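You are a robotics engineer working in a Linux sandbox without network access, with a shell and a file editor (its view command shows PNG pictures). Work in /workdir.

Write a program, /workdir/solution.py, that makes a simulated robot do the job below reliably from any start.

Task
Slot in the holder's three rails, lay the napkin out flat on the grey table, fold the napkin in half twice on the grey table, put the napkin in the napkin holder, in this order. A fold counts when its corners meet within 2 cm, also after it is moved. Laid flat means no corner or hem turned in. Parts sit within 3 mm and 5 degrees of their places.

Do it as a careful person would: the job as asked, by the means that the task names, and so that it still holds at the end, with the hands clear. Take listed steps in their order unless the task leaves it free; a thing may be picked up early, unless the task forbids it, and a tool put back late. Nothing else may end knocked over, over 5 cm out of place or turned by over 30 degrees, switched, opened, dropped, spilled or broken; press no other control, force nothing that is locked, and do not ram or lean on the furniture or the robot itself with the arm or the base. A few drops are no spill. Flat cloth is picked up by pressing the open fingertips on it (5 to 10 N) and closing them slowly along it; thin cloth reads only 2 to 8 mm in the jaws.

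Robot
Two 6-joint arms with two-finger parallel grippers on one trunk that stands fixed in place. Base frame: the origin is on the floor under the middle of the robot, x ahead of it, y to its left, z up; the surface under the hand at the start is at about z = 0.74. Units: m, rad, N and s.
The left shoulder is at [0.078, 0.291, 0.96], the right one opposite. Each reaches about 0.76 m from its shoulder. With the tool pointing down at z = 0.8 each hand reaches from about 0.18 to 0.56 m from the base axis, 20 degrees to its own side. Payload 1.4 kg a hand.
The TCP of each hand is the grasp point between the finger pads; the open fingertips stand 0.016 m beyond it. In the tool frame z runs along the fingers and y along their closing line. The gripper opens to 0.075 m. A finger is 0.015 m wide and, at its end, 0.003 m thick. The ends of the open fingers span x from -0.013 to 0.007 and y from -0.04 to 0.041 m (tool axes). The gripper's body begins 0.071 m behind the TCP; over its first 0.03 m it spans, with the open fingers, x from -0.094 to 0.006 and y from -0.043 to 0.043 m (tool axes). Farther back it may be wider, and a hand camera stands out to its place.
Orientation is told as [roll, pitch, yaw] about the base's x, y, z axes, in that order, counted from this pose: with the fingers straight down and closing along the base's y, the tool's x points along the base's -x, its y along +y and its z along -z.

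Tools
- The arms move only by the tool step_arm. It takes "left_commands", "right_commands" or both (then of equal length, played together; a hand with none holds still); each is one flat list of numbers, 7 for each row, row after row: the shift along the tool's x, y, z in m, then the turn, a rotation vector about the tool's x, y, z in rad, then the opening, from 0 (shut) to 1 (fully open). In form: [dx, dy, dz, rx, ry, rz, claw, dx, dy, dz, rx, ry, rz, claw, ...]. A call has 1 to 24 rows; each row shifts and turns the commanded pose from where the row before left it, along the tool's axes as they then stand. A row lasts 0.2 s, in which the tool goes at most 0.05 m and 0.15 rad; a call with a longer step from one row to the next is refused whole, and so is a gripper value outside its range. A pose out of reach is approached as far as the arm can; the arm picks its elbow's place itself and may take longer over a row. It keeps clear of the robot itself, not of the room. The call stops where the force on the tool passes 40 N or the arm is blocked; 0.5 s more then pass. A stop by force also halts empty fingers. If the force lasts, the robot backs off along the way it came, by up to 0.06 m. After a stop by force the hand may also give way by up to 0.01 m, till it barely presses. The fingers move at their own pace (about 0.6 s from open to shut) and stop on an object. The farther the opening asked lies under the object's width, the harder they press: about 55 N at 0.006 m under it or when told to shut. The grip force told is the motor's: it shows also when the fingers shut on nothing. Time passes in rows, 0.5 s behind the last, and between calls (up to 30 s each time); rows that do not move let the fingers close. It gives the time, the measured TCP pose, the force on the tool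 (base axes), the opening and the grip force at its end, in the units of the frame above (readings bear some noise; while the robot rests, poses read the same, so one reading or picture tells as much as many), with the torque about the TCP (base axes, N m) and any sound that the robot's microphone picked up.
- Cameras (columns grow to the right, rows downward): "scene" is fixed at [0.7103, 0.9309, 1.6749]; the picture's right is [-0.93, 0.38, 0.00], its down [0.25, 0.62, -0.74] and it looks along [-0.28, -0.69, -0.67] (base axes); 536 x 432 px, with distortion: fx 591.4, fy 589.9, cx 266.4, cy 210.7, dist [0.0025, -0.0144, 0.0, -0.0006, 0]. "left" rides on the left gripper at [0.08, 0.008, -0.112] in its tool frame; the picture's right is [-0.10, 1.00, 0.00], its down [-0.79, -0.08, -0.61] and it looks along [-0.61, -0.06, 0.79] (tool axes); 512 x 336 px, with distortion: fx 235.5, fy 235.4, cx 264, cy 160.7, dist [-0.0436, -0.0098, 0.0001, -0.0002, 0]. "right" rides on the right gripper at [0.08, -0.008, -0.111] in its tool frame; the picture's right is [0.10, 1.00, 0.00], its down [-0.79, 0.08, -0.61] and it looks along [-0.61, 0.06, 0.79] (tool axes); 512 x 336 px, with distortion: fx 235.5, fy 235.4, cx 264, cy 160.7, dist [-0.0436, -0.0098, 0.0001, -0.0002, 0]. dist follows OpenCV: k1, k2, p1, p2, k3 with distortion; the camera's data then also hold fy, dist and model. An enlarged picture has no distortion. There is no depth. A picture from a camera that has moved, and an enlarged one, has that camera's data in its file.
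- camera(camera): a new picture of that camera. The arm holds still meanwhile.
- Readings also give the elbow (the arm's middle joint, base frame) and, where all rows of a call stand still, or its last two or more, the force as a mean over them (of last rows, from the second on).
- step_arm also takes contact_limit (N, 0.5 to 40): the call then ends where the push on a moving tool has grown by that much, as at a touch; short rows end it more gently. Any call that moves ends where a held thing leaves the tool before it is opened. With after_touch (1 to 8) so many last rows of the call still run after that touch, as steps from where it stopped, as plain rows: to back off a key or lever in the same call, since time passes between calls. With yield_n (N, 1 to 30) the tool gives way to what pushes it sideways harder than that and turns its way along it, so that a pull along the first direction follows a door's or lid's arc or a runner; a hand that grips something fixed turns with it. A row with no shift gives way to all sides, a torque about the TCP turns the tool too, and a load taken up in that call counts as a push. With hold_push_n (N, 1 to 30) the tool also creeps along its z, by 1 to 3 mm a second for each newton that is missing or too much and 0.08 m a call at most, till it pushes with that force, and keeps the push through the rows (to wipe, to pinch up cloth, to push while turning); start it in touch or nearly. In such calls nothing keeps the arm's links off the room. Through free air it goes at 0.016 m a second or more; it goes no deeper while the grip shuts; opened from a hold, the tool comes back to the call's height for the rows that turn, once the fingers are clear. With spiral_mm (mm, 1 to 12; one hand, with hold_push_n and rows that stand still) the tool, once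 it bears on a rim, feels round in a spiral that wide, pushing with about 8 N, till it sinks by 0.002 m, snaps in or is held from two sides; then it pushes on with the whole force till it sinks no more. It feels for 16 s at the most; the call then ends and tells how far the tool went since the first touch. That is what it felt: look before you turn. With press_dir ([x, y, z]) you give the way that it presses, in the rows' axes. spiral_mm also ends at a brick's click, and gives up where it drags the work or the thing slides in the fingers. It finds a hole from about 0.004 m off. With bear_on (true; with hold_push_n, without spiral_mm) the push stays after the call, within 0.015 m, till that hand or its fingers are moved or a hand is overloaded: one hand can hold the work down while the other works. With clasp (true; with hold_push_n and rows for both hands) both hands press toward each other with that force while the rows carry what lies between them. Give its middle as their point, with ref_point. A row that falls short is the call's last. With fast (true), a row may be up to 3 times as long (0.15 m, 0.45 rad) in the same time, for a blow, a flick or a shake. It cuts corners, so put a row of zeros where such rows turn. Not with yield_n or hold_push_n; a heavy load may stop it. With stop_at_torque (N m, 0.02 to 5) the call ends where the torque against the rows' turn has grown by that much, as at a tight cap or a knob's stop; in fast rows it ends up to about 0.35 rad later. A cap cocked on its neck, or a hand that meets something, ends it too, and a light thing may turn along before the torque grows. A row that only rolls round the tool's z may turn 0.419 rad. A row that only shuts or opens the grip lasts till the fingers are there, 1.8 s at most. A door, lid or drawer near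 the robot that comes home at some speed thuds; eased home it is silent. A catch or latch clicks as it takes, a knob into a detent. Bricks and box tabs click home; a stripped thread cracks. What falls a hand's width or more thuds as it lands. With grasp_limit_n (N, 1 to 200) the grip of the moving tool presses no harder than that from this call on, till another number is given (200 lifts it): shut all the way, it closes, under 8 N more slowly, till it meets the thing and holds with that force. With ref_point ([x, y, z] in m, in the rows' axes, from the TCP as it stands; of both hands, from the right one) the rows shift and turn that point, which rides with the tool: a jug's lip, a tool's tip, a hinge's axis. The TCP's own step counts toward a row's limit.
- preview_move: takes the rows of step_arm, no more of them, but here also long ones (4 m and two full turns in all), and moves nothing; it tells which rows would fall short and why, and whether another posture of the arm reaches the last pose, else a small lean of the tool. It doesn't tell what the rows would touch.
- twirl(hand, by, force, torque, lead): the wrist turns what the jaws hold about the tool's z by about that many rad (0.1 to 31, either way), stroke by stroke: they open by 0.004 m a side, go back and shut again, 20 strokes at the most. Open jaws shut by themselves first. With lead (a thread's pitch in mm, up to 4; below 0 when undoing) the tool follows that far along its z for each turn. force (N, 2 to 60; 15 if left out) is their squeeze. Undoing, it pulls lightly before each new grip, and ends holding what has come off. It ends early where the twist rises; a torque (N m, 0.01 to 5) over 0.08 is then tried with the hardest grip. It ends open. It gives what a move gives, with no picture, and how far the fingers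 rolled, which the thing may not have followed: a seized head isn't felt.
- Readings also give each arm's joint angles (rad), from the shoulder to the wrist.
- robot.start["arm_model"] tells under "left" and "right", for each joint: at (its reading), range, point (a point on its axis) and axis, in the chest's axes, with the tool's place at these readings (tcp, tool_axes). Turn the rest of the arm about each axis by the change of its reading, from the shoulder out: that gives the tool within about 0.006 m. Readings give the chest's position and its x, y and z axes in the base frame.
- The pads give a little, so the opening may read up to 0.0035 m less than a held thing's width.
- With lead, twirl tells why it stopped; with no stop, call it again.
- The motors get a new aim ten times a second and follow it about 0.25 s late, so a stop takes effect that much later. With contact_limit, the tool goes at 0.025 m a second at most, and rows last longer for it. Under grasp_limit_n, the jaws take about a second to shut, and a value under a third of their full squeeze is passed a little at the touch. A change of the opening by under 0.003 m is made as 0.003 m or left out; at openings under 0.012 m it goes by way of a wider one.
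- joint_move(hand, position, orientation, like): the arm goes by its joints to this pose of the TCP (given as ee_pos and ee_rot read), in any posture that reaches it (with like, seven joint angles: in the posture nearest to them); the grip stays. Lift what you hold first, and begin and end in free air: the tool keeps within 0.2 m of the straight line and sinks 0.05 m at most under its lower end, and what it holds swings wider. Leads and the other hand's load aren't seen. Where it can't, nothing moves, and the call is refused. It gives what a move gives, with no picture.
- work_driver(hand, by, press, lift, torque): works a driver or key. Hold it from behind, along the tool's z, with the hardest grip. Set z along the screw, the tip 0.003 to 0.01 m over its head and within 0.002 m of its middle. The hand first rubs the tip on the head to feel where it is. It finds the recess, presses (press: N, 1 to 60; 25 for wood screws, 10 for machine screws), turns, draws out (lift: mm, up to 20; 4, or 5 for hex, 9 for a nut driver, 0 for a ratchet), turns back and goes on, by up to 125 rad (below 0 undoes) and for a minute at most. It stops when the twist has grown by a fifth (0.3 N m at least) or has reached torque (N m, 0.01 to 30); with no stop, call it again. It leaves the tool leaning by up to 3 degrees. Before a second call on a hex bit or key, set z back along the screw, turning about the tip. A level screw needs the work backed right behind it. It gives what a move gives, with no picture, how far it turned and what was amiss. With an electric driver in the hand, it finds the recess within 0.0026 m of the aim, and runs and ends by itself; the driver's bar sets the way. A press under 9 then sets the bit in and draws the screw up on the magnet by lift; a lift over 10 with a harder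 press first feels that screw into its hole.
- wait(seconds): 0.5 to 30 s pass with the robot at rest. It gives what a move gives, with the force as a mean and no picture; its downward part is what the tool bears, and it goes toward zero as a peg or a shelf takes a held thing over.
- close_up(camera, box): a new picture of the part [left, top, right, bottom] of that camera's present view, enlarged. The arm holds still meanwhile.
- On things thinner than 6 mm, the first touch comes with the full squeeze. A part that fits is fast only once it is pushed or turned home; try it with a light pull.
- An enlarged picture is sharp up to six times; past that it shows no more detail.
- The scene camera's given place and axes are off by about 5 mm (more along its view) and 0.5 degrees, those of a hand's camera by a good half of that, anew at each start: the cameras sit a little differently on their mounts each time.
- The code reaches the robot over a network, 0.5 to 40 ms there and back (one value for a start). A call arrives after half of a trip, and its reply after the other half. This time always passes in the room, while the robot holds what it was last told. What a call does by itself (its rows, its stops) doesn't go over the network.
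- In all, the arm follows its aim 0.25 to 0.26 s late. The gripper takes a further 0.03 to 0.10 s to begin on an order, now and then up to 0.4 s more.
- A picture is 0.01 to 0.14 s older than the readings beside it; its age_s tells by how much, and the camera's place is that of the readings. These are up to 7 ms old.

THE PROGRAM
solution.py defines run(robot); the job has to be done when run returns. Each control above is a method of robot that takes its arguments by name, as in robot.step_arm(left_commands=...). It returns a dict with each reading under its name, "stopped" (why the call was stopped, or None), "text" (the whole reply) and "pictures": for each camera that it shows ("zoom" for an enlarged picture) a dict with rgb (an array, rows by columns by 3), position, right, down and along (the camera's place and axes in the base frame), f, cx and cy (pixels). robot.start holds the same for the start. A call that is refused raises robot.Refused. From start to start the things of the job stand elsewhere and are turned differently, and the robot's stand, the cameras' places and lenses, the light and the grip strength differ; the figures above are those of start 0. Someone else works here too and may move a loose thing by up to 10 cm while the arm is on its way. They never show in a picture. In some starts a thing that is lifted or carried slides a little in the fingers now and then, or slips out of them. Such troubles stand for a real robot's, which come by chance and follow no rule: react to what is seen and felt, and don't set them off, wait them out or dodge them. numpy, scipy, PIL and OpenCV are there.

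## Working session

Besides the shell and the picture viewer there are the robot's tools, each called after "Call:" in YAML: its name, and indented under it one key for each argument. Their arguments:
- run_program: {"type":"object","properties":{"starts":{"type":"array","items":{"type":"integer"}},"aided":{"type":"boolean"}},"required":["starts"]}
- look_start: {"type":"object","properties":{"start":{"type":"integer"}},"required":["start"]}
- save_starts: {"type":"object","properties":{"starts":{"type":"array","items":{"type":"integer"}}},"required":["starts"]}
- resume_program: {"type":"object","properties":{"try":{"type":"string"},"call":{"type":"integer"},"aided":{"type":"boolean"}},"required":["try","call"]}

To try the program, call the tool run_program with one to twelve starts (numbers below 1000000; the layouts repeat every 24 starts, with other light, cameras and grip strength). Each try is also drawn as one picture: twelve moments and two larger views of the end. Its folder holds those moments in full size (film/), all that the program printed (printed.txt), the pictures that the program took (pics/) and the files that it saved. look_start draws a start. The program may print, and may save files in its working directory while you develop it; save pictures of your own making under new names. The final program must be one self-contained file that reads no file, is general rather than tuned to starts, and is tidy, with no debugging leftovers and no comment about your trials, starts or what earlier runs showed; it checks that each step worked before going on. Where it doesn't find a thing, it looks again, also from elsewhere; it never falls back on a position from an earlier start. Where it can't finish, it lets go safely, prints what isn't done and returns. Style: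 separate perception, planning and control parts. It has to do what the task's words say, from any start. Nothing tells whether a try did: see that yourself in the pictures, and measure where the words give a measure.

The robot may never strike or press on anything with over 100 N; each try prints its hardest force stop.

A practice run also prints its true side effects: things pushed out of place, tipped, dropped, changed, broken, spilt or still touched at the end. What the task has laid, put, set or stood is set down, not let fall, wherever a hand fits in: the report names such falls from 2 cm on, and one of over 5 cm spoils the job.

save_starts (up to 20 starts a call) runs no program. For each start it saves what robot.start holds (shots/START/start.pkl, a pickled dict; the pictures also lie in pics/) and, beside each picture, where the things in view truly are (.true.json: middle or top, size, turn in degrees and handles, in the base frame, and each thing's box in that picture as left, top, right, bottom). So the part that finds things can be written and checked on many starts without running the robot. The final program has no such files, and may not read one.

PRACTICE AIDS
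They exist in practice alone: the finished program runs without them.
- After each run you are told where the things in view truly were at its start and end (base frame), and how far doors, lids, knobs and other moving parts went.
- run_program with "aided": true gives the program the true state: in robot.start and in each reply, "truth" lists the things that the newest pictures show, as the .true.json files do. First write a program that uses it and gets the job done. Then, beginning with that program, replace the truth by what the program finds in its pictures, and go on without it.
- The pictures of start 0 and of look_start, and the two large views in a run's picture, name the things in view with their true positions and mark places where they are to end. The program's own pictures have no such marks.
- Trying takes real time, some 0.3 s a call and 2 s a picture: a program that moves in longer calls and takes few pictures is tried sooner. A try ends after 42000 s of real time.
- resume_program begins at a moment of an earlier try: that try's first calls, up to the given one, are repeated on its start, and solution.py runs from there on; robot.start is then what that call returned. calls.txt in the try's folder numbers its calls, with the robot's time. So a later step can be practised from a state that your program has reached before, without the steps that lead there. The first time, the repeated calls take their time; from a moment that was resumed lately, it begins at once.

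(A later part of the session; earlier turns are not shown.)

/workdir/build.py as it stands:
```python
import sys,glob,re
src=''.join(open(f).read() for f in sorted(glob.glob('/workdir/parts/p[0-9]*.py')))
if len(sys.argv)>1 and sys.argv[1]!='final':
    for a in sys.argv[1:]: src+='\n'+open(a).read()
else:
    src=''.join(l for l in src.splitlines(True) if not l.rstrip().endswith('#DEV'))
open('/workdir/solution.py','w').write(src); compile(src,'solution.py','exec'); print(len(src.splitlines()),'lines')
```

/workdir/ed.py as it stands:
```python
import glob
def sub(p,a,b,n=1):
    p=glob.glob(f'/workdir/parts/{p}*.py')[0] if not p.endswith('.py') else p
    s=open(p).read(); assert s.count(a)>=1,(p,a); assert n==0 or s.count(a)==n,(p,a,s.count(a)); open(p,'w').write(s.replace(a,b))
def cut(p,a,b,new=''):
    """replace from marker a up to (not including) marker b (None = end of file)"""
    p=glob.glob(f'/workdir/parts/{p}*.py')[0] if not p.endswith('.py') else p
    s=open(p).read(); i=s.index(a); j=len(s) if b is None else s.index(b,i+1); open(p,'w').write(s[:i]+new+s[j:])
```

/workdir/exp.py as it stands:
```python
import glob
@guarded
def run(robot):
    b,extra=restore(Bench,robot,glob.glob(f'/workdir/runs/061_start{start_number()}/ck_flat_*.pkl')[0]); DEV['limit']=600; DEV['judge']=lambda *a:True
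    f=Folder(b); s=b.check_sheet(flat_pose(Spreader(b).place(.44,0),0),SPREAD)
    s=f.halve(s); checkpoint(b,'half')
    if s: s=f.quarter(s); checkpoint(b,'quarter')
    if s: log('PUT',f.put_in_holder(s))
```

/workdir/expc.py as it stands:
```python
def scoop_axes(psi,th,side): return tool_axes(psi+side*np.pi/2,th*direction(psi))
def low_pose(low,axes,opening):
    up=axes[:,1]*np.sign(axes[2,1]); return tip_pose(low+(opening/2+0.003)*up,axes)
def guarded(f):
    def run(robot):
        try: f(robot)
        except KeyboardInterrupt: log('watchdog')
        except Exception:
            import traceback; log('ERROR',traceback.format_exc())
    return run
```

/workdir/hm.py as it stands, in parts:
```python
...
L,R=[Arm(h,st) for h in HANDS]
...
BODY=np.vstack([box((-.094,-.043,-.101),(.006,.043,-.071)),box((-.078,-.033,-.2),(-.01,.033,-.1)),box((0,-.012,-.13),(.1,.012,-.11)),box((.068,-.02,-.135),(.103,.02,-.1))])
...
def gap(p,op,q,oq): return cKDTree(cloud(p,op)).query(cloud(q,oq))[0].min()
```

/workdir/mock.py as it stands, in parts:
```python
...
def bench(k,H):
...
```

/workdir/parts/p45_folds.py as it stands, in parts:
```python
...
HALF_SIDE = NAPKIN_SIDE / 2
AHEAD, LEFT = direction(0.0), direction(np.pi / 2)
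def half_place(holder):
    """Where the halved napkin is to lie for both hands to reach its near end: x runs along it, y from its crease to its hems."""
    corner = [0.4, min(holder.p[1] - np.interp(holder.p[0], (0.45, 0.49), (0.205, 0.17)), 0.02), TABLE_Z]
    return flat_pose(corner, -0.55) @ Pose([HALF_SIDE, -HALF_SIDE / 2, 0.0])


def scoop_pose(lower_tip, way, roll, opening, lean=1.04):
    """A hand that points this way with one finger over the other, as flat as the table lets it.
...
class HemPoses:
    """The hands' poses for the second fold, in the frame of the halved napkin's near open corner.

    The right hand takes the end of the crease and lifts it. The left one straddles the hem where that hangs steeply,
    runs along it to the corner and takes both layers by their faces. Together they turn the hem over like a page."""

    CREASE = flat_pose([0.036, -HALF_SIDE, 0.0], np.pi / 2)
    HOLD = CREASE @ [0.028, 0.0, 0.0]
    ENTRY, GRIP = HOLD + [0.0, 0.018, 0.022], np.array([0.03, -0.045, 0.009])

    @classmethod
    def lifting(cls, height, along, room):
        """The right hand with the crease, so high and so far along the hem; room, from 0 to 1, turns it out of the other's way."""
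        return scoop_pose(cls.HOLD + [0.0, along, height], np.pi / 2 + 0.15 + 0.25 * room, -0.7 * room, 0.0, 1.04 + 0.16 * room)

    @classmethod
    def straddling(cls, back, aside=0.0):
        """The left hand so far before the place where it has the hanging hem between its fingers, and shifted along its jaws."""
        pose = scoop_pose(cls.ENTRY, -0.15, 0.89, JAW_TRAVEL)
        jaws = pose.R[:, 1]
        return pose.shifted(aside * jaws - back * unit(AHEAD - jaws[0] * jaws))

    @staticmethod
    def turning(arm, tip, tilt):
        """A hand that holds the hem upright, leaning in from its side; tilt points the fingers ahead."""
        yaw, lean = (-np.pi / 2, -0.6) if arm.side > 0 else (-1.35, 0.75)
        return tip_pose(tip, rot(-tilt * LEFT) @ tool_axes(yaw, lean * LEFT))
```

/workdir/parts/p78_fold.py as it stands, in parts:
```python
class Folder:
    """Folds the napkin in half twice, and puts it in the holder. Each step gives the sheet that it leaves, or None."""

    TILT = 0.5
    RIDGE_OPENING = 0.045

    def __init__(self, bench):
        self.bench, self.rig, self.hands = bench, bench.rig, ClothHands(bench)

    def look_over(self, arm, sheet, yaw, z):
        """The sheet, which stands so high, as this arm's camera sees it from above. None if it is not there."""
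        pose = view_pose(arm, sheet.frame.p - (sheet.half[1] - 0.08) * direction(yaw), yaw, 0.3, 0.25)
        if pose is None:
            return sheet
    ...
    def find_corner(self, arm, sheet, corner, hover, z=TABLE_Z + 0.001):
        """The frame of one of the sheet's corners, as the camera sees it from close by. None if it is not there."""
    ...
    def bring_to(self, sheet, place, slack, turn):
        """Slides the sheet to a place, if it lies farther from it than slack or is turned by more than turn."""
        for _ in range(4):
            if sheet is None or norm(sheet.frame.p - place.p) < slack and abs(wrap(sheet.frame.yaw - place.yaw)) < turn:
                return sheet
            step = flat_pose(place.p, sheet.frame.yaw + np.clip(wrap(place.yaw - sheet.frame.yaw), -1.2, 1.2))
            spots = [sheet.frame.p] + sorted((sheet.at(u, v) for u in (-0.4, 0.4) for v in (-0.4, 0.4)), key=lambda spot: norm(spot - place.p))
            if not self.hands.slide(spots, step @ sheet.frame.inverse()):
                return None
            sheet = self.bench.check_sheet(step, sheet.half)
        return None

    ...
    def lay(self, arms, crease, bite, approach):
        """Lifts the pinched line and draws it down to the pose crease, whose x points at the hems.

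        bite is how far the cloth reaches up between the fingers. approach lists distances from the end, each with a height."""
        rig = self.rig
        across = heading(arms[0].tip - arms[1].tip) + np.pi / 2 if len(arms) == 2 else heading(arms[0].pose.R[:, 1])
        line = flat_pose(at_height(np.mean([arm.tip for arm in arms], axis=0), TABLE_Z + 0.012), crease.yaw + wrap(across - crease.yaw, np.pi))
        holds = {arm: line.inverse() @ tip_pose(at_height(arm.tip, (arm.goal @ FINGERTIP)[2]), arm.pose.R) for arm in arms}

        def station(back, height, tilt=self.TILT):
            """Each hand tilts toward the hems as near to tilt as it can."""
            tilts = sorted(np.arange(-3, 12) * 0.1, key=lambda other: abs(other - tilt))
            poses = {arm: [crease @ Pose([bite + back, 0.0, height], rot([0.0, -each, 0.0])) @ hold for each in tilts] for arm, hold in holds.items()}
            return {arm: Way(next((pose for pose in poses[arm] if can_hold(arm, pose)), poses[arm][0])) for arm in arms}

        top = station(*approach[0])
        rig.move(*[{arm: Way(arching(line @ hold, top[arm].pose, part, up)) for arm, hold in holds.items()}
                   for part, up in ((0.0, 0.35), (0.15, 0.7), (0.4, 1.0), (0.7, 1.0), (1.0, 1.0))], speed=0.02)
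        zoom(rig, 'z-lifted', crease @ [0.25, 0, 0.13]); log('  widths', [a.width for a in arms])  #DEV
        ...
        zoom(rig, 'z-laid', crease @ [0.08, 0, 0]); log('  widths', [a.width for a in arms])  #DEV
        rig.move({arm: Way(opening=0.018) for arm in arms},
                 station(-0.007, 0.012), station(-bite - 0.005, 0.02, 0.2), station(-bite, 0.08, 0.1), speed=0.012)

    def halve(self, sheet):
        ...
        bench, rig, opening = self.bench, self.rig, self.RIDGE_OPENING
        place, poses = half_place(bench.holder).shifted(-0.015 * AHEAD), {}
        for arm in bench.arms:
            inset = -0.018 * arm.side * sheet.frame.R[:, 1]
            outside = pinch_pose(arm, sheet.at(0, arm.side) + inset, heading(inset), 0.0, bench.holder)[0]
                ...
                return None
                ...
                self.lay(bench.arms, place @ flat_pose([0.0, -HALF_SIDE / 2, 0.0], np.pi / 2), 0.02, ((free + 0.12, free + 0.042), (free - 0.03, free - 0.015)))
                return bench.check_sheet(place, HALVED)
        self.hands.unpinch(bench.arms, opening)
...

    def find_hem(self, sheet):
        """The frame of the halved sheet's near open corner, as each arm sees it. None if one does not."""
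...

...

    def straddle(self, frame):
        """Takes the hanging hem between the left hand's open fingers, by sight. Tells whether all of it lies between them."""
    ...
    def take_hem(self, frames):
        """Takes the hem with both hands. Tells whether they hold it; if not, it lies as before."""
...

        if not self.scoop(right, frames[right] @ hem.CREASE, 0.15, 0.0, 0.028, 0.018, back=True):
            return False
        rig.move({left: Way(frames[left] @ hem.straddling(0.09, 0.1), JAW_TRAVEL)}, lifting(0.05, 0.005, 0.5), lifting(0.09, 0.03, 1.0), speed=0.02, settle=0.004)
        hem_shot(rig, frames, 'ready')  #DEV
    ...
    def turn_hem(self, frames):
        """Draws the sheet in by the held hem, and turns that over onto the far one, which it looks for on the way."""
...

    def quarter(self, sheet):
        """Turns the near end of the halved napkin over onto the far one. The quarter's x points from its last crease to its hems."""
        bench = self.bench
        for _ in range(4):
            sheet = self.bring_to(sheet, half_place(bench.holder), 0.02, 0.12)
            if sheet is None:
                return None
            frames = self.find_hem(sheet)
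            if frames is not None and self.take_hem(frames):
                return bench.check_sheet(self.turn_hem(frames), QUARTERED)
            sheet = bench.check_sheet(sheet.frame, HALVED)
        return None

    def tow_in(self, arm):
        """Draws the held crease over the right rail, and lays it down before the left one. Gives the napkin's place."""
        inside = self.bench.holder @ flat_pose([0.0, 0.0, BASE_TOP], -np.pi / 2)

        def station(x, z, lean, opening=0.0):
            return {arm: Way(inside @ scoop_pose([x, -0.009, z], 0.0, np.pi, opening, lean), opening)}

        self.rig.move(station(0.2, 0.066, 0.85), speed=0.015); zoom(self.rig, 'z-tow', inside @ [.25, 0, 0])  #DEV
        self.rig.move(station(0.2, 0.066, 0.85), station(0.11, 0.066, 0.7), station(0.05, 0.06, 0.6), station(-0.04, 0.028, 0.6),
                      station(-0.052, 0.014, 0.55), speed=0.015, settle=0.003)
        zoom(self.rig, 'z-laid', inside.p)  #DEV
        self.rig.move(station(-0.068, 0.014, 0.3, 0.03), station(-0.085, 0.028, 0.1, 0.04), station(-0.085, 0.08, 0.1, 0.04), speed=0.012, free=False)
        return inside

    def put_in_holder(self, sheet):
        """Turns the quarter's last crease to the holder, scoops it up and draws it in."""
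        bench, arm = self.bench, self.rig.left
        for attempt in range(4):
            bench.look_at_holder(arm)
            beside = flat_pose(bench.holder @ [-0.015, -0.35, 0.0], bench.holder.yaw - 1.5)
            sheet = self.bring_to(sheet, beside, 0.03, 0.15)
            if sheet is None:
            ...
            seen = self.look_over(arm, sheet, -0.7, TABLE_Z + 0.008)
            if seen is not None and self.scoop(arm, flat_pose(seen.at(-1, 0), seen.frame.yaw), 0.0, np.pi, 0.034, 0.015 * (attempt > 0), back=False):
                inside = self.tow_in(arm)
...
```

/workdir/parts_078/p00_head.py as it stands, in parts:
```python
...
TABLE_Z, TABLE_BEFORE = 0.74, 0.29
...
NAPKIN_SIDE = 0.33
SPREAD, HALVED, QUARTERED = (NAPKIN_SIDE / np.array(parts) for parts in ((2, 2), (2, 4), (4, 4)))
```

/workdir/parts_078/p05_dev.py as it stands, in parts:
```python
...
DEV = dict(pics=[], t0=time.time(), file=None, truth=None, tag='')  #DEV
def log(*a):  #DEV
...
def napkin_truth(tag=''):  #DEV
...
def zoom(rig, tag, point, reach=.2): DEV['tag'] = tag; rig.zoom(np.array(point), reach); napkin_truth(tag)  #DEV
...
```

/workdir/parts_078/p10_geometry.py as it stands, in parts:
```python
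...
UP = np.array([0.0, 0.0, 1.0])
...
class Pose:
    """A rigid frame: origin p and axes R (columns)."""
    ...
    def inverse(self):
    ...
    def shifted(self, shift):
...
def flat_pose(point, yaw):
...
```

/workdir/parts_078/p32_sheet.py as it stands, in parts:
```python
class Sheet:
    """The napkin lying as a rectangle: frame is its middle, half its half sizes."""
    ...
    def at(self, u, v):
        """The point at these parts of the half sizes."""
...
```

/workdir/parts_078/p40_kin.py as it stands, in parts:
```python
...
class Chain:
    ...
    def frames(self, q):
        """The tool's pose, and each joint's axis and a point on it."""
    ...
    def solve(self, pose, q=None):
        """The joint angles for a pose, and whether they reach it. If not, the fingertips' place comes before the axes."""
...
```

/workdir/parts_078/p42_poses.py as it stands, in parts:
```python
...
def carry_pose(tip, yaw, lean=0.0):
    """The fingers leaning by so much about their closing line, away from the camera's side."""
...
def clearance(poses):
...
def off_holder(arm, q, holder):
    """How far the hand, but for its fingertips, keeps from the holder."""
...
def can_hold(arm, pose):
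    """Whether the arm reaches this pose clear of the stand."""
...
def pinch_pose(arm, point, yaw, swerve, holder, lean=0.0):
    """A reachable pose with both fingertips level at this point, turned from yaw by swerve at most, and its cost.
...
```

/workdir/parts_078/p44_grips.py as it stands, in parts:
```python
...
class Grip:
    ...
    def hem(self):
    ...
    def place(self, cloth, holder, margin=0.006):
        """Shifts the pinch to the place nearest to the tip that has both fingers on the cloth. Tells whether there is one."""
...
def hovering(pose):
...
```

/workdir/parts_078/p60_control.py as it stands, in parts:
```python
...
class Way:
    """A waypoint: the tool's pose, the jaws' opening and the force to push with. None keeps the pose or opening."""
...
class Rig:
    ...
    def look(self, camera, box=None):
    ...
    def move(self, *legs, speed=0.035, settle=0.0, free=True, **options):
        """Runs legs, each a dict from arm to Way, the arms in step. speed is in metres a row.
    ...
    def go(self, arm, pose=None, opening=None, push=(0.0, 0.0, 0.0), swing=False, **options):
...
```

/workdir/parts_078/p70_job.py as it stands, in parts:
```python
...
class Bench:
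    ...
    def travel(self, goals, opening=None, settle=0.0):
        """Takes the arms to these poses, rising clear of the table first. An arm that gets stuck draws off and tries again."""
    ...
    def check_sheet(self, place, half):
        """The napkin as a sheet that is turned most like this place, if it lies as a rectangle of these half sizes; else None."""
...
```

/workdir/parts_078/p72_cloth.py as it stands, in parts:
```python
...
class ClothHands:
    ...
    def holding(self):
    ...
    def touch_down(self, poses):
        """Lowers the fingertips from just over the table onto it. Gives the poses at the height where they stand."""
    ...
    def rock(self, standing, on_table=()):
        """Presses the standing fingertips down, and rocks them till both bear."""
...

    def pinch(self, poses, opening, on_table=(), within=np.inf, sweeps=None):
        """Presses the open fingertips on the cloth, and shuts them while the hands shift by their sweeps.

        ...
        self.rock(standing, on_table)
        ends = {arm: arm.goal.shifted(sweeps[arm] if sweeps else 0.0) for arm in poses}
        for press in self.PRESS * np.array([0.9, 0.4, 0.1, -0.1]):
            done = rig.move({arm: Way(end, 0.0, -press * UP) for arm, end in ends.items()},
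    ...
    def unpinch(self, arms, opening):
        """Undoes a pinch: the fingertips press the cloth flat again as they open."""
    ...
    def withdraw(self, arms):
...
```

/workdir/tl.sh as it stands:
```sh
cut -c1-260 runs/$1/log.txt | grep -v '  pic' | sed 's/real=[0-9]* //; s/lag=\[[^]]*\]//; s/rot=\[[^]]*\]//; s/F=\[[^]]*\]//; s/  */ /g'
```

```bash
cd /workdir && cat > t62.py <<'EOF'
from hm import *
fr=flat_pose([.395,.02,TABLE_Z],-.55); cr=fr@flat_pose([.036,-HALF_SIDE,0],np.pi/2)
H=flat_pose([.54,.205,TABLE_Z],0)
def row(lx,lean,rx,op,roll=0,rl=1.04,way=.15,lop=.034,ty=0):
    pl=carry_pose(cr@[lx,0,0.002],cr.yaw+np.pi+ty,lean); pr=cr@scoop_pose([rx,0,0.0],way,roll,op,rl)
    print(lx,lean,rx,op,roll,rl,way,'gap %.3f'%gap(pl,lop,pr,op),'balls %.3f'%clearance({L:pl,R:pr}),'Lmin z %.3f'%((pl@BODY)[:,2].min()-TABLE_Z),'Rmin z %.3f'%((pr@BODY)[:,2].min()-TABLE_Z),can_hold(L,pl),can_hold(R,pr), 'offh %.3f'%off_holder(L,L.chain.solve(pl)[0],H))
row(.03,.5,-.011,.04,lop=.052)
for lean in (.6,.7,.75):
    for rx in (.01,.02):
        for op in (.03,.02):
            row(.006,lean,rx,op)
row(.006,.7,.02,.025,0,1.1,0.)
row(.006,.7,.02,.025,-.5,1.15,0.)
row(.006,.7,.02,.025,.4,1.1,0.)
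EOF
python t62.py
```

```text
0.03 0.5 -0.011 0.04 0 1.04 0.15 gap 0.023 balls 0.015 Lmin z 0.053 Rmin z 0.026 True True offh 0.061
0.006 0.6 0.01 0.03 0 1.04 0.15 gap 0.002 balls -0.026 Lmin z 0.038 Rmin z 0.022 True True offh 0.070
0.006 0.6 0.01 0.02 0 1.04 0.15 gap 0.001 balls -0.024 Lmin z 0.038 Rmin z 0.017 True True offh 0.070
0.006 0.6 0.02 0.03 0 1.04 0.15 gap 0.001 balls -0.035 Lmin z 0.038 Rmin z 0.022 True True offh 0.070
0.006 0.6 0.02 0.02 0 1.04 0.15 gap 0.001 balls -0.034 Lmin z 0.038 Rmin z 0.017 True True offh 0.070
0.006 0.7 0.01 0.03 0 1.04 0.15 gap 0.003 balls -0.024 Lmin z 0.022 Rmin z 0.022 True True offh 0.062
0.006 0.7 0.01 0.02 0 1.04 0.15 gap 0.004 balls -0.022 Lmin z 0.022 Rmin z 0.017 True True offh 0.062
0.006 0.7 0.02 0.03 0 1.04 0.15 gap 0.002 balls -0.032 Lmin z 0.022 Rmin z 0.022 True True offh 0.062
0.006 0.7 0.02 0.02 0 1.04 0.15 gap 0.002 balls -0.032 Lmin z 0.022 Rmin z 0.017 True True offh 0.062
0.006 0.75 0.01 0.03 0 1.04 0.15 gap 0.004 balls -0.023 Lmin z 0.015 Rmin z 0.022 True True offh 0.059
0.006 0.75 0.01 0.02 0 1.04 0.15 gap 0.005 balls -0.021 Lmin z 0.015 Rmin z 0.017 True True offh 0.059
0.006 0.75 0.02 0.03 0 1.04 0.15 gap 0.002 balls -0.031 Lmin z 0.015 Rmin z 0.022 True True offh 0.059
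0.006 0.75 0.02 0.02 0 1.04 0.15 gap 0.002 balls -0.031 Lmin z 0.015 Rmin z 0.017 True True offh 0.059
0.006 0.7 0.02 0.025 0 1.1 0.0 gap 0.003 balls -0.032 Lmin z 0.022 Rmin z 0.014 True True offh 0.062
0.006 0.7 0.02 0.025 -0.5 1.15 0.0 gap 0.000 balls -0.029 Lmin z 0.022 Rmin z -0.027 True True offh 0.062
0.006 0.7 0.02 0.025 0.4 1.1 0.0 gap 0.001 balls -0.030 Lmin z 0.022 Rmin z 0.011 True True offh 0.062
```

```bash
cd /workdir && cat > t60.py <<'EOF'
from ed import *
cut('p78','    def scoop','    def straddle','''    def kink(self, arm, crease):
        """Pinches a small tent into a crease, whose x points into the cloth, for a finger to get under."""
        pose = pinch_pose(arm, crease @ [0.007, 0.0, 0.0], crease.yaw, 0.3, self.bench.holder, 0.3)[0]
        if pose is not None:
            self.bench.travel({arm: hovering(pose)}, 0.048)
            self.hands.pinch({arm: pose}, 0.048)
            DEV['tag'] = 'kink'; self.rig.look(arm.name)  #DEV
            self.hands.unpinch([arm], 0.036)
            self.rig.look(arm.name); napkin_truth('kinked')  #DEV

    def scoop(self, arm, crease, way, roll, depth, spot, back):
        """Takes a crease, whose x points into the cloth, so deep by its faces. Tells whether the hand holds it.

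        One finger rests on the table like a dustpan, and the other hand, pressing on a spot, slides the napkin up it.
        With back, both hands then take the napkin back to its place."""
        rig, other, inward, opening = self.rig, self.rig.other(arm), crease.R[:, 0], 0.04
        stroke, press = (depth + 0.011) * inward, -6.0 * UP

        def pan(x, z, opening=opening):
            return crease @ scoop_pose([x, 0.0, z], way, roll, opening)

        end = pinch_pose(other, crease @ spot - stroke, crease.yaw + np.pi, 1.1, self.bench.holder, 0.4)[0]
        if end is None:
            return False
        begin = end.shifted(stroke)
        self.bench.travel({arm: pan(-0.025, 0.07), other: hovering(begin)}, opening)
        rig.move({arm: Way(pan(-0.011, 0.012)), other: Way(begin.shifted(0.015 * UP), 0.06)}, speed=0.025, settle=0.003)
        self.hands.rock(self.hands.touch_down({other: begin}))
        begin = other.goal
        rig.go(arm, pan(-0.011, -0.004), push=-4.0 * UP, speed=0.006, free=False)
        DEV['tag'] = 'pan'; rig.look(arm.name)  #DEV
        rig.go(other, begin.shifted(-stroke - 0.01 * inward), push=press, speed=0.008, free=False)
        DEV['tag'] = 'under'; rig.look(arm.name); napkin_truth('under')  #DEV
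        rig.move({arm: Way(pan(-0.011, 0.006)), other: Way(other.pose, push=press)}, {arm: Way(pan(-0.011, 0.008, 0.0), 0.0)}, {arm: Way()},
                 speed=0.009, free=False)
        log('  scooped', arm.name, arm.width, ((other.pose.p - begin.p) @ inward * 1000).round())  #DEV
        if back:
            rig.move({arm: Way(pan(depth, 0.012, 0.0)), other: Way(begin.shifted(0.008 * inward), push=press)}, speed=0.01, free=False)
        self.hands.withdraw([other] if arm in self.hands.holding() else [arm, other])
        return arm in self.hands.holding()

''')
sub('p78','''        if not self.scoop(right, frames[right] @ hem.CREASE, 0.15, 0.0, 0.028, 0.018, back=True)''','''        self.kink(right, frames[right] @ hem.CREASE)
        if not self.scoop(right, frames[right] @ hem.CREASE, 0.15, 0.0, 0.028, [0.08, -0.01, 0.0], back=True)''')
sub('p78','0.034, 0.015 * (attempt > 0), back=False)','0.034, [0.085, 0.0, 0.0], back=False)')
sub('p45','flat_pose([0.036, -HALF_SIDE','flat_pose([0.038, -HALF_SIDE')
sub('p72','def pinch(self, poses, opening, on_table=(), within=np.inf, sweeps=None):','def pinch(self, poses, opening, on_table=(), within=np.inf):')
cut('p72','"""Presses the open fingertips on the cloth, and shuts','        rig = self.rig','''"""Presses the open fingertips on the cloth, within so much of their places, and shuts them. Gives the arms that hold none."""
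''')
sub('p72','''        ends = {arm: arm.goal.shifted(sweeps[arm] if sweeps else 0.0) for arm in poses}
''','''        ends = {arm: arm.goal for arm in poses}
''')
EOF
python t60.py && python build.py expc.py exp.py
```

```text
2670 lines
```

Call:
resume_program:
  try: "061_start114"
  call: 238
  aided: true

```text
start 114: the program ran to its end; ended at 570 s after 150 calls; force stops 0; side effects: none; picture: runs/082_start114/film.png
truly, at the start (base frame, m): rhinestone rail middle [0.264, 0.147, 0.752], turned 85.0 degrees; rhinestone rail middle [0.327, 0.24, 0.752], turned 79.0 degrees; rhinestone rail middle [0.381, 0.214, 0.752], turned -87.0 degrees; napkin middle [0.458, -0.144, 0.755], its own corners [[0.508, -0.11, 0.741], [0.546, -0.179, 0.751], [0.445, -0.303, 0.741], [0.383, -0.041, 0.741]], 37% lying open; grey table top [0.595, -0.07, 0.74], turned -90.0 degrees; napkin holder top [0.54, 0.205, 0.748], turned -90.0 degrees; napkin holder middle [0.54, 0.205, 0.766], turned -90.0 degrees; little drawer middle [0.344, 0.455, 0.755], turned -90.0 degrees; little drawer middle [0.499, 0.415, 0.755], turned -90.0 degrees; little drawer middle [0.344, 0.58, 0.755], turned -90.0 degrees; chest top middle [0.505, 0.558, 0.755], turned -90.0 degrees
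truly, at the end (base frame, m): rhinestone rail middle [0.539, 0.091, 0.76], turned -180.0 degrees; rhinestone rail middle [0.538, 0.321, 0.76], turned -180.0 degrees; rhinestone rail middle [0.654, 0.206, 0.76], turned -90.0 degrees; napkin middle [0.539, 0.196, 0.753], its own corners [[0.629, 0.114, 0.749], [0.606, 0.113, 0.749], [0.606, 0.117, 0.75], [0.601, 0.111, 0.75]], 26% lying open; grey table top [0.595, -0.07, 0.74], turned -90.0 degrees; napkin holder top [0.54, 0.206, 0.748], turned -90.0 degrees; little drawer middle [0.344, 0.455, 0.755], turned -90.0 degrees; little drawer middle [0.344, 0.58, 0.755], turned -90.0 degrees; little drawer middle [0.499, 0.415, 0.755], turned -90.0 degrees; red tape gun middle [0.449, -0.576, 0.769], turned 10.0 degrees; chest top middle [0.505, 0.558, 0.755], turned -90.0 degrees; napkin holder middle [0.54, 0.206, 0.766], turned -90.0 degrees; brown carton left bottom flap middle [0.358, -0.765, 0.748], turned to 0.0 degrees (shut 90.0, open 0.0); chest base middle [0.495, 0.73, 0.812], turned -90.0 degrees; brown carton left wall middle [0.445, -0.765, 0.748], turned to 2.0 degrees (shut 90.0, open 0.0); brown carton front bottom flap middle [0.354, -0.79, 0.742], turned to 0.0 degrees (shut 90.0, open 0.0)
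truly, parts that move: brown carton left bottom flap turns from 90 (shut) to 0 (open) degrees: 0 at the start, 0 to 0 on the way, 0 at the end; brown carton left wall turns from 90 (shut) to 0 (open) degrees: 2 at the start, 2 to 2 on the way, 2 at the end; brown carton front bottom flap turns from 90 (shut) to 0 (open) degrees: 0 at the start, 0 to 0 on the way, 0 at the end
```

```bash
cd /workdir && sh tl.sh 082_start114 | sed -n '/CHECKPOINT half/,$p' | grep -v '^ t=\|^NAPKIN z\|corner\|pressed' | cut -c1-220; python sv.py '082*' scene,right z-check,kink,pan,under 4 0.7
```

```text
CHECKPOINT half call 270
 slips {'right': np.float64(0.5)}
 widths {'right': 0.0} 0.048
NAPKIN kinked open 0.51 top 0.747 [[386, 27, 741], [670, -152, 741], [670, -154, 741], [389, 26, 744]] sides [ 4. 336. 2. 334.]
NAPKIN under open 0.49 top 0.755 [[366, -4, 741], [662, -147, 741], [662, -149, 741], [370, -5, 744]] sides [ 5. 329. 2. 326.]
 scooped right 0.0 -34.0
NAPKIN check2 open 0.51 top 0.75 [[387, 23, 741], [667, -159, 741], [668, -161, 741], [391, 22, 744]] sides [ 5. 334. 2. 332.]
GAPS2 xy gaps [ 2. 4. 330. 332. 334. 336.]
SHEET [ 482. -134.] -0.57 [335. 165.] rim [5. 4. 3. 3. 3.] unseen 0 place [ 484. -128.] -0.56
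 slips {'right': np.float64(0.2)}
 widths {'right': 0.0} 0.048
NAPKIN kinked open 0.51 top 0.748 [[385, 19, 741], [667, -159, 741], [668, -161, 741], [387, 18, 744]] sides [ 4. 333. 2. 333.]
NAPKIN under open 0.48 top 0.767 [[364, -10, 741], [658, -153, 741], [659, -154, 741], [367, -11, 744]] sides [ 4. 327. 1. 325.]
 scooped right 0.002 -36.0
HEM ready 0.0729 0.0017 [[-17, 6, 1], [318, -9, 1], [320, -11, 1], [-14, -21, 10], [17, 13, 124], [42, -103, 94]]
 hem across [-0.007 0.02 ]
 hem across [-0.038 0.014]
HEM aside 0.0729 0.0017 [[-5, 11, 22], [318, -10, 1], [319, -12, 1], [1, -14, 39], [48, -54, 44], [40, -140, 45]]
HEM mid 0.002 0.0017 [[114, 3, 73], [162, -19, 1], [161, -20, 2], [109, -22, 81], [107, -57, 45], [102, -145, 41]]
 far [160. -14. 0.]
HEM land 0.002 0.0017 [[120, -7, 51], [163, -18, 1], [162, -19, 2], [114, -31, 64], [113, -66, 27], [108, -153, 26]]
 tilts [0.02, 0.69]
HEM open 0.0601 0.0601 [[176, -15, 1], [163, -18, 1], [162, -18, 2], [186, -33, 1], [157, -64, 32], [159, -154, 43]]
NAPKIN check4 open 0.26 top 0.777 [[524, -87, 741], [512, -83, 741], [511, -82, 742], [523, -108, 741]] sides [21. 13. 2. 29.]
GAPS4 xy gaps [ 1. 13. 14. 21. 27. 29.]
SHEET [ 412. -103.] -0.7 [180. 166.] rim [15. 15. 14. 10. 9.] unseen 0 place [ 397. -102.] -0.57
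CHECKPOINT quarter call 353
 holder left score 0.28 agree 119 2
 cal chi 1.4 err [ -1.8 6.7 -1.8 -18.6 -5.1 0. ]
SLIDE ('right', array([ 0.412, -0.103, 0.74 ]), array([ 0.534, -0.143, 0.74 ]), -0.78)
NAPKIN check4 open 0.27 top 0.771 [[624, -217, 741], [611, -195, 741], [611, -194, 742], [602, -225, 741]] sides [23. 26. 1. 32.]
GAPS4 xy gaps [ 1. 23. 26. 26. 31. 32.]
SHEET [ 527. -142.] -1.42 [176. 166.] rim [12. 9. 8. 6. 5.] unseen 0 place [ 534. -143.] -1.48
 over left 459 [7.4 1.5 0. ] 0.036 [165. 169.]
NAPKIN under open 0.24 top 0.776 [[623, -179, 741], [609, -154, 741], [609, -153, 742], [600, -184, 741]] sides [24. 29. 1. 32.]
 scooped left 0.002 -44.0
NAPKIN check4 open 0.26 top 0.779 [[629, 114, 749], [606, 113, 749], [606, 117, 750], [601, 111, 750]] sides [28. 23. 4. 8.]
GAPS4 xy gaps [ 4. 5. 8. 23. 23. 28.]
SHEET [540. 207.] -1.58 [173. 171.] rim [18. 18. 12. 11. 10.] unseen 0 place [541. 207.] -1.55
PUT <<run_path>.Sheet object at 0x7fc3807bba70>
14
```

View /workdir/view/a.png

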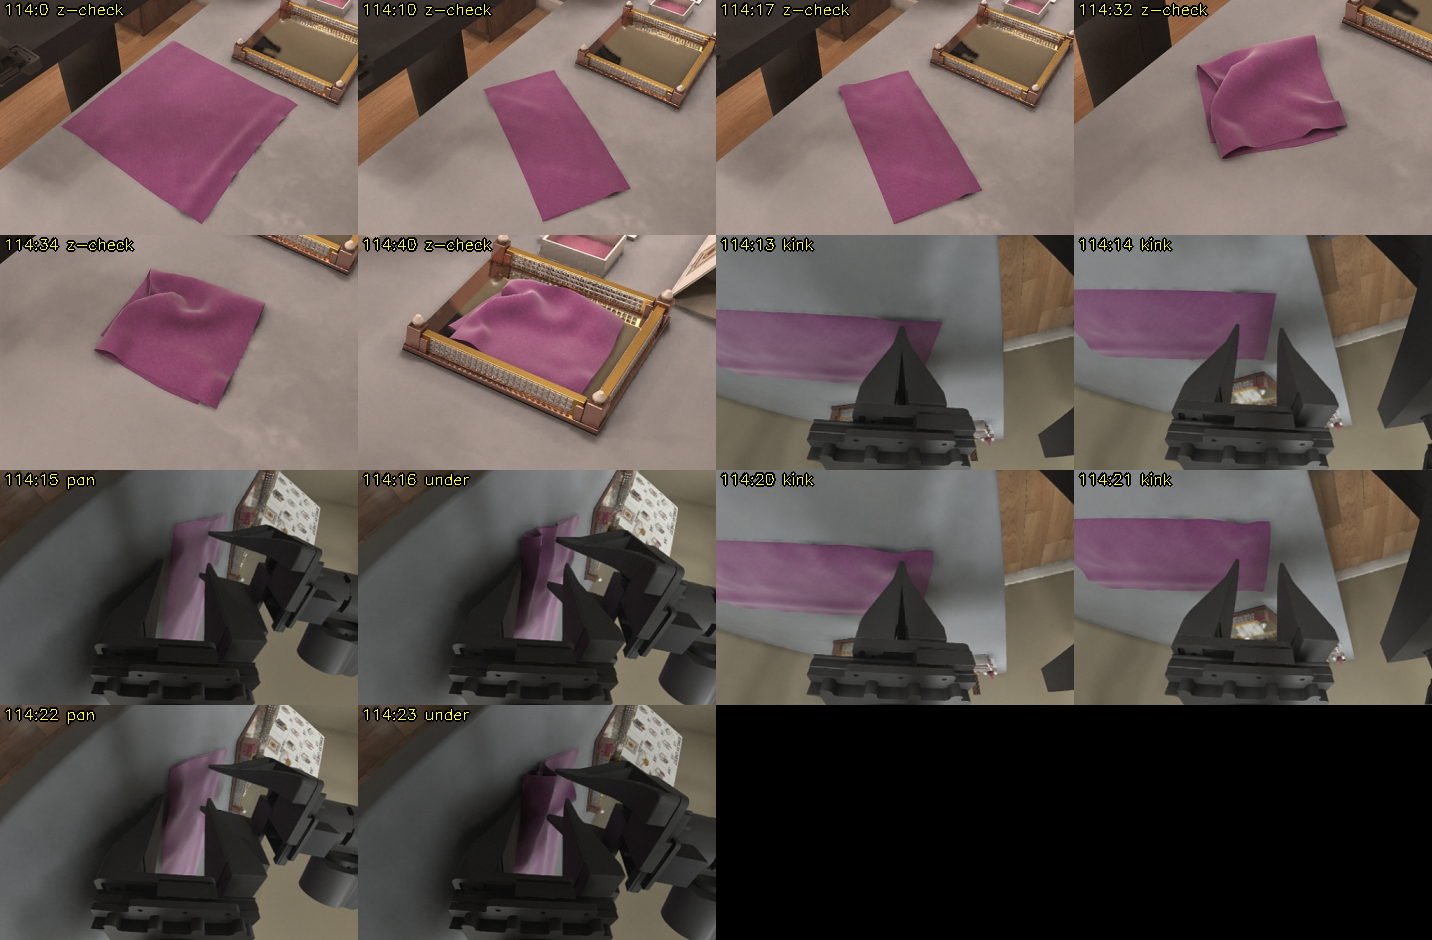

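```bash
cd /workdir
cp -r parts parts_082; cat > t60.py <<'EOF'
from ed import *
cut('p78','    def find_hem','    def scoop','''    def follow_crease(self, place):
        """Runs the right hand along the crease to its near end, one finger under it, and takes it there.

        Gives the frame of the sheet's near open corner for each arm, or None."""
        rig, (left, right) = self.rig, self.bench.arms
        sheet = Sheet(place, HALVED)
        frame = Pose(sheet.at(-1, 1), place.R)
        begin = (frame.inverse() @ right.tip)[0]
        own = frame @ Pose((begin + self.INSET - NAPKIN_SIDE) * AHEAD)

        def under(x, way=0.15, opening=0.03):
            return {right: Way(own @ scoop_pose([x, HemPoses.HOLD[1], 0.012], np.pi / 2 + way, 0.0, opening), opening)}

        rig.move(under(0.31, -0.3, 0.008), under(0.29, -0.1), speed=0.009, free=False)
        for x in (.29, .2, .12):  #DEV
            rig.move(under(x), speed=0.012, free=False); DEV['tag'] = 'trace'; rig.look('right'); zoom(rig, 'z-trace', place.p)  #DEV
        rig.move(under(0.06), speed=0.012, free=False)
        corner = self.find_corner(left, sheet, (-1, 1), frame @ carry_pose([0.02, -0.03, 0.08], -0.9), TABLE_Z + 0.002)
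        if corner is None:
            return None
        own = own @ Pose((frame.inverse() @ corner.p)[0] * AHEAD)
        rig.move(under(HemPoses.HOLD[0]), speed=0.012, free=False, settle=0.004)
        DEV['tag'] = 'trace'; rig.look('right'); zoom(rig, 'z-trace', place.p)  #DEV
        rig.move(under(HemPoses.HOLD[0], opening=0.0), {right: Way()}, speed=0.009, free=False)
        return {left: Pose(corner.p, frame.R), right: own} if self.hands.holding() else None

''')
cut('p78','    def scoop','    def straddle','')
sub('p78','''    RIDGE_OPENING = 0.045
''','''    RIDGE_OPENING, INSET = 0.045, 0.018
''')
sub('p78','inset = -0.018 * arm.side','inset = -self.INSET * arm.side')
sub('p78','half_place(bench.holder).shifted(-0.015 * AHEAD)','half_place(bench.holder)')
sub('p45','corner = [0.4,','corner = [0.39,')
sub('p45','flat_pose([0.038, -HALF_SIDE','flat_pose([0.034, -HALF_SIDE')
sub('p78','''        rig.move({arm: Way(opening=0.018) for arm in arms},
                 station(-0.007, 0.012), station(-bite - 0.005, 0.02, 0.2), station(-bite, 0.08, 0.1), speed=0.012)
''','''        rig.move({rig.left: Way(opening=0.018)}, *[{rig.left: station(*place)[rig.left]} for place in
                                                   ((-0.007, 0.012), (-bite - 0.005, 0.02, 0.2), (-bite, 0.08, 0.1), (0.1, 0.1, 0.1))], speed=0.012)
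''')
sub('p78','return bench.check_sheet(place, HALVED)','return Sheet(place, HALVED)')
cut('p78','        self.kink(right','        rig.move({left: Way(frames[left] @ hem.straddling(0.09, 0.1)','')
cut('p78','    def quarter','    def tow_in','''    def quarter(self, sheet):
        """Turns the near end of the halved napkin over onto the far one. The quarter's x points from its last crease to its hems."""
        frames = self.follow_crease(sheet.frame)
        if frames is not None and self.take_hem(frames):
            return self.bench.check_sheet(self.turn_hem(frames), QUARTERED)
        return None

    def scoop(self, crease):
        """Takes a crease, whose x points into the cloth, by its faces with the left hand. Tells whether that holds it.

        One finger rests on the table like a dustpan, and the right hand slides the napkin up it."""
        rig, (left, right), inward, opening = self.rig, self.bench.arms, crease.R[:, 0], 0.04
        stroke, press = 0.045 * inward, -6.0 * UP

        def pan(x, z, opening=opening):
            return crease @ scoop_pose([x, 0.0, z], 0.0, np.pi, opening)

        end = pinch_pose(right, crease @ [0.04, 0.0, 0.0], crease.yaw + np.pi, 1.1, self.bench.holder, 0.4)[0]
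        if end is None:
            return False
        begin = end.shifted(stroke)
        self.bench.travel({left: pan(-0.025, 0.07), right: hovering(begin)}, opening)
        rig.move({left: Way(pan(-0.011, 0.012)), right: Way(begin.shifted(0.015 * UP), 0.06)}, speed=0.025, settle=0.003)
        self.hands.rock(self.hands.touch_down({right: begin}))
        rig.go(left, pan(-0.011, -0.004), push=-4.0 * UP, speed=0.006, free=False)
        rig.go(right, right.goal.shifted(-stroke - 0.01 * inward), push=press, speed=0.008, free=False)
        DEV['tag'] = 'under'; rig.look("left"); napkin_truth('under')  #DEV
        rig.move({left: Way(pan(-0.011, 0.006)), right: Way(right.pose, push=press)}, {left: Way(pan(-0.011, 0.008, 0.0), 0.0)}, {left: Way()},
                 speed=0.009, free=False)
        log('  scooped', left.width)  #DEV
        self.hands.withdraw([right] if self.hands.holding() else [left, right])
        return bool(self.hands.holding())

''')
sub('p78','self.scoop(arm, flat_pose(seen.at(-1, 0), seen.frame.yaw), 0.0, np.pi, 0.034, [0.085, 0.0, 0.0], back=False)','self.scoop(flat_pose(seen.at(-1, 0), seen.frame.yaw))')
sub('p78','for attempt in range(4):','for _ in range(4):')
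EOF
python t60.py && python build.py expc.py exp.py && timeout 500 python mock2.py '[(.54,.205),(.49,.105)]' 2>&1 | cut -c1-200 | grep -v 'corner\|pressed\|widths\|over\|slips'
```

```text
2661 lines
  cal chi 0.0 err [0. 0. 0.]
  cal chi 0.0 err [0. 0. 0.]
SHEET [ 440. -126.] 0.0 [330. 331.] rim [2. 2. 2. 1. 1.] unseen 0 place [ 440. -127.] 0.0
FOLD {'left': [0.44, 0.021, 0.74, -1.57, 0.2], 'right': [0.441, -0.274, 0.74, -1.57, 0.3]}
(0.54, 0.205) lay 58 0.053 0.035
  hem across [-0.01  0.01]
  hem across [-0.01  0.01]
  far None
  tilts [0.2, 0.35]
(0.54, 0.205) turn_hem 106 0.009 0.043
SHEET [443. -96.] -0.55 [164. 165.] rim [2. 2. 2. 1. 1.] unseen 0 place [ 441. -104.] -0.55
SLIDE ('right', array([ 0.443, -0.096,  0.74 ]), array([ 0.525, -0.145,  0.74 ]), -0.95)
SHEET [ 519. -140.] -1.5 [165. 164.] rim [2. 2. 2. 1. 1.] unseen 0 place [ 525. -145.] -1.5
  scooped 0.0025
(0.54, 0.205) tow_in 158 -0.012 0.084
SHEET [541. 211.] -1.57 [164. 164.] rim [2. 1. 1. 1. 1.] unseen 0 place [540. 205.] -1.57
<lib.Sheet object at 0x7f48872ee270>
  cal chi 0.0 err [0. 0. 0.]
  cal chi 0.0 err [0. 0. 0.]
SHEET [ 440. -226.] 0.0 [330. 331.] rim [2. 2. 1. 1. 1.] unseen 0 place [ 440. -227.] 0.0
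FOLD {'left': [0.44, -0.078, 0.74, -1.57, 0.3], 'right': [0.441, -0.375, 0.74, -1.57, 0.3]}
(0.49, 0.105) lay 60 0.068 0.041
  hem across [-0.01  0.01]
  hem across [-0.01  0.01]
  far None
  tilts [0.39, 0.15]
(0.49, 0.105) turn_hem 109 0.009 0.05
SHEET [ 442. -181.] -0.55 [164. 165.] rim [2. 2. 2. 2. 1.] unseen 0 place [ 440. -190.] -0.55
SLIDE ('right', array([ 0.442, -0.181,  0.74 ]), array([ 0.475, -0.245,  0.74 ]), -0.95)
SHEET [ 468. -239.] -1.5 [165. 164.] rim [2. 2. 2. 1. 1.] unseen 0 place [ 475. -245.] -1.5
  scooped 0.0025
(0.49, 0.105) tow_in 162 -0.007 0.085
SHEET [492. 111.] -1.57 [164. 165.] rim [2. 1. 1. 1. 1.] unseen 0 place [490. 105.] -1.57
<lib.Sheet object at 0x7f48872efb30>
```

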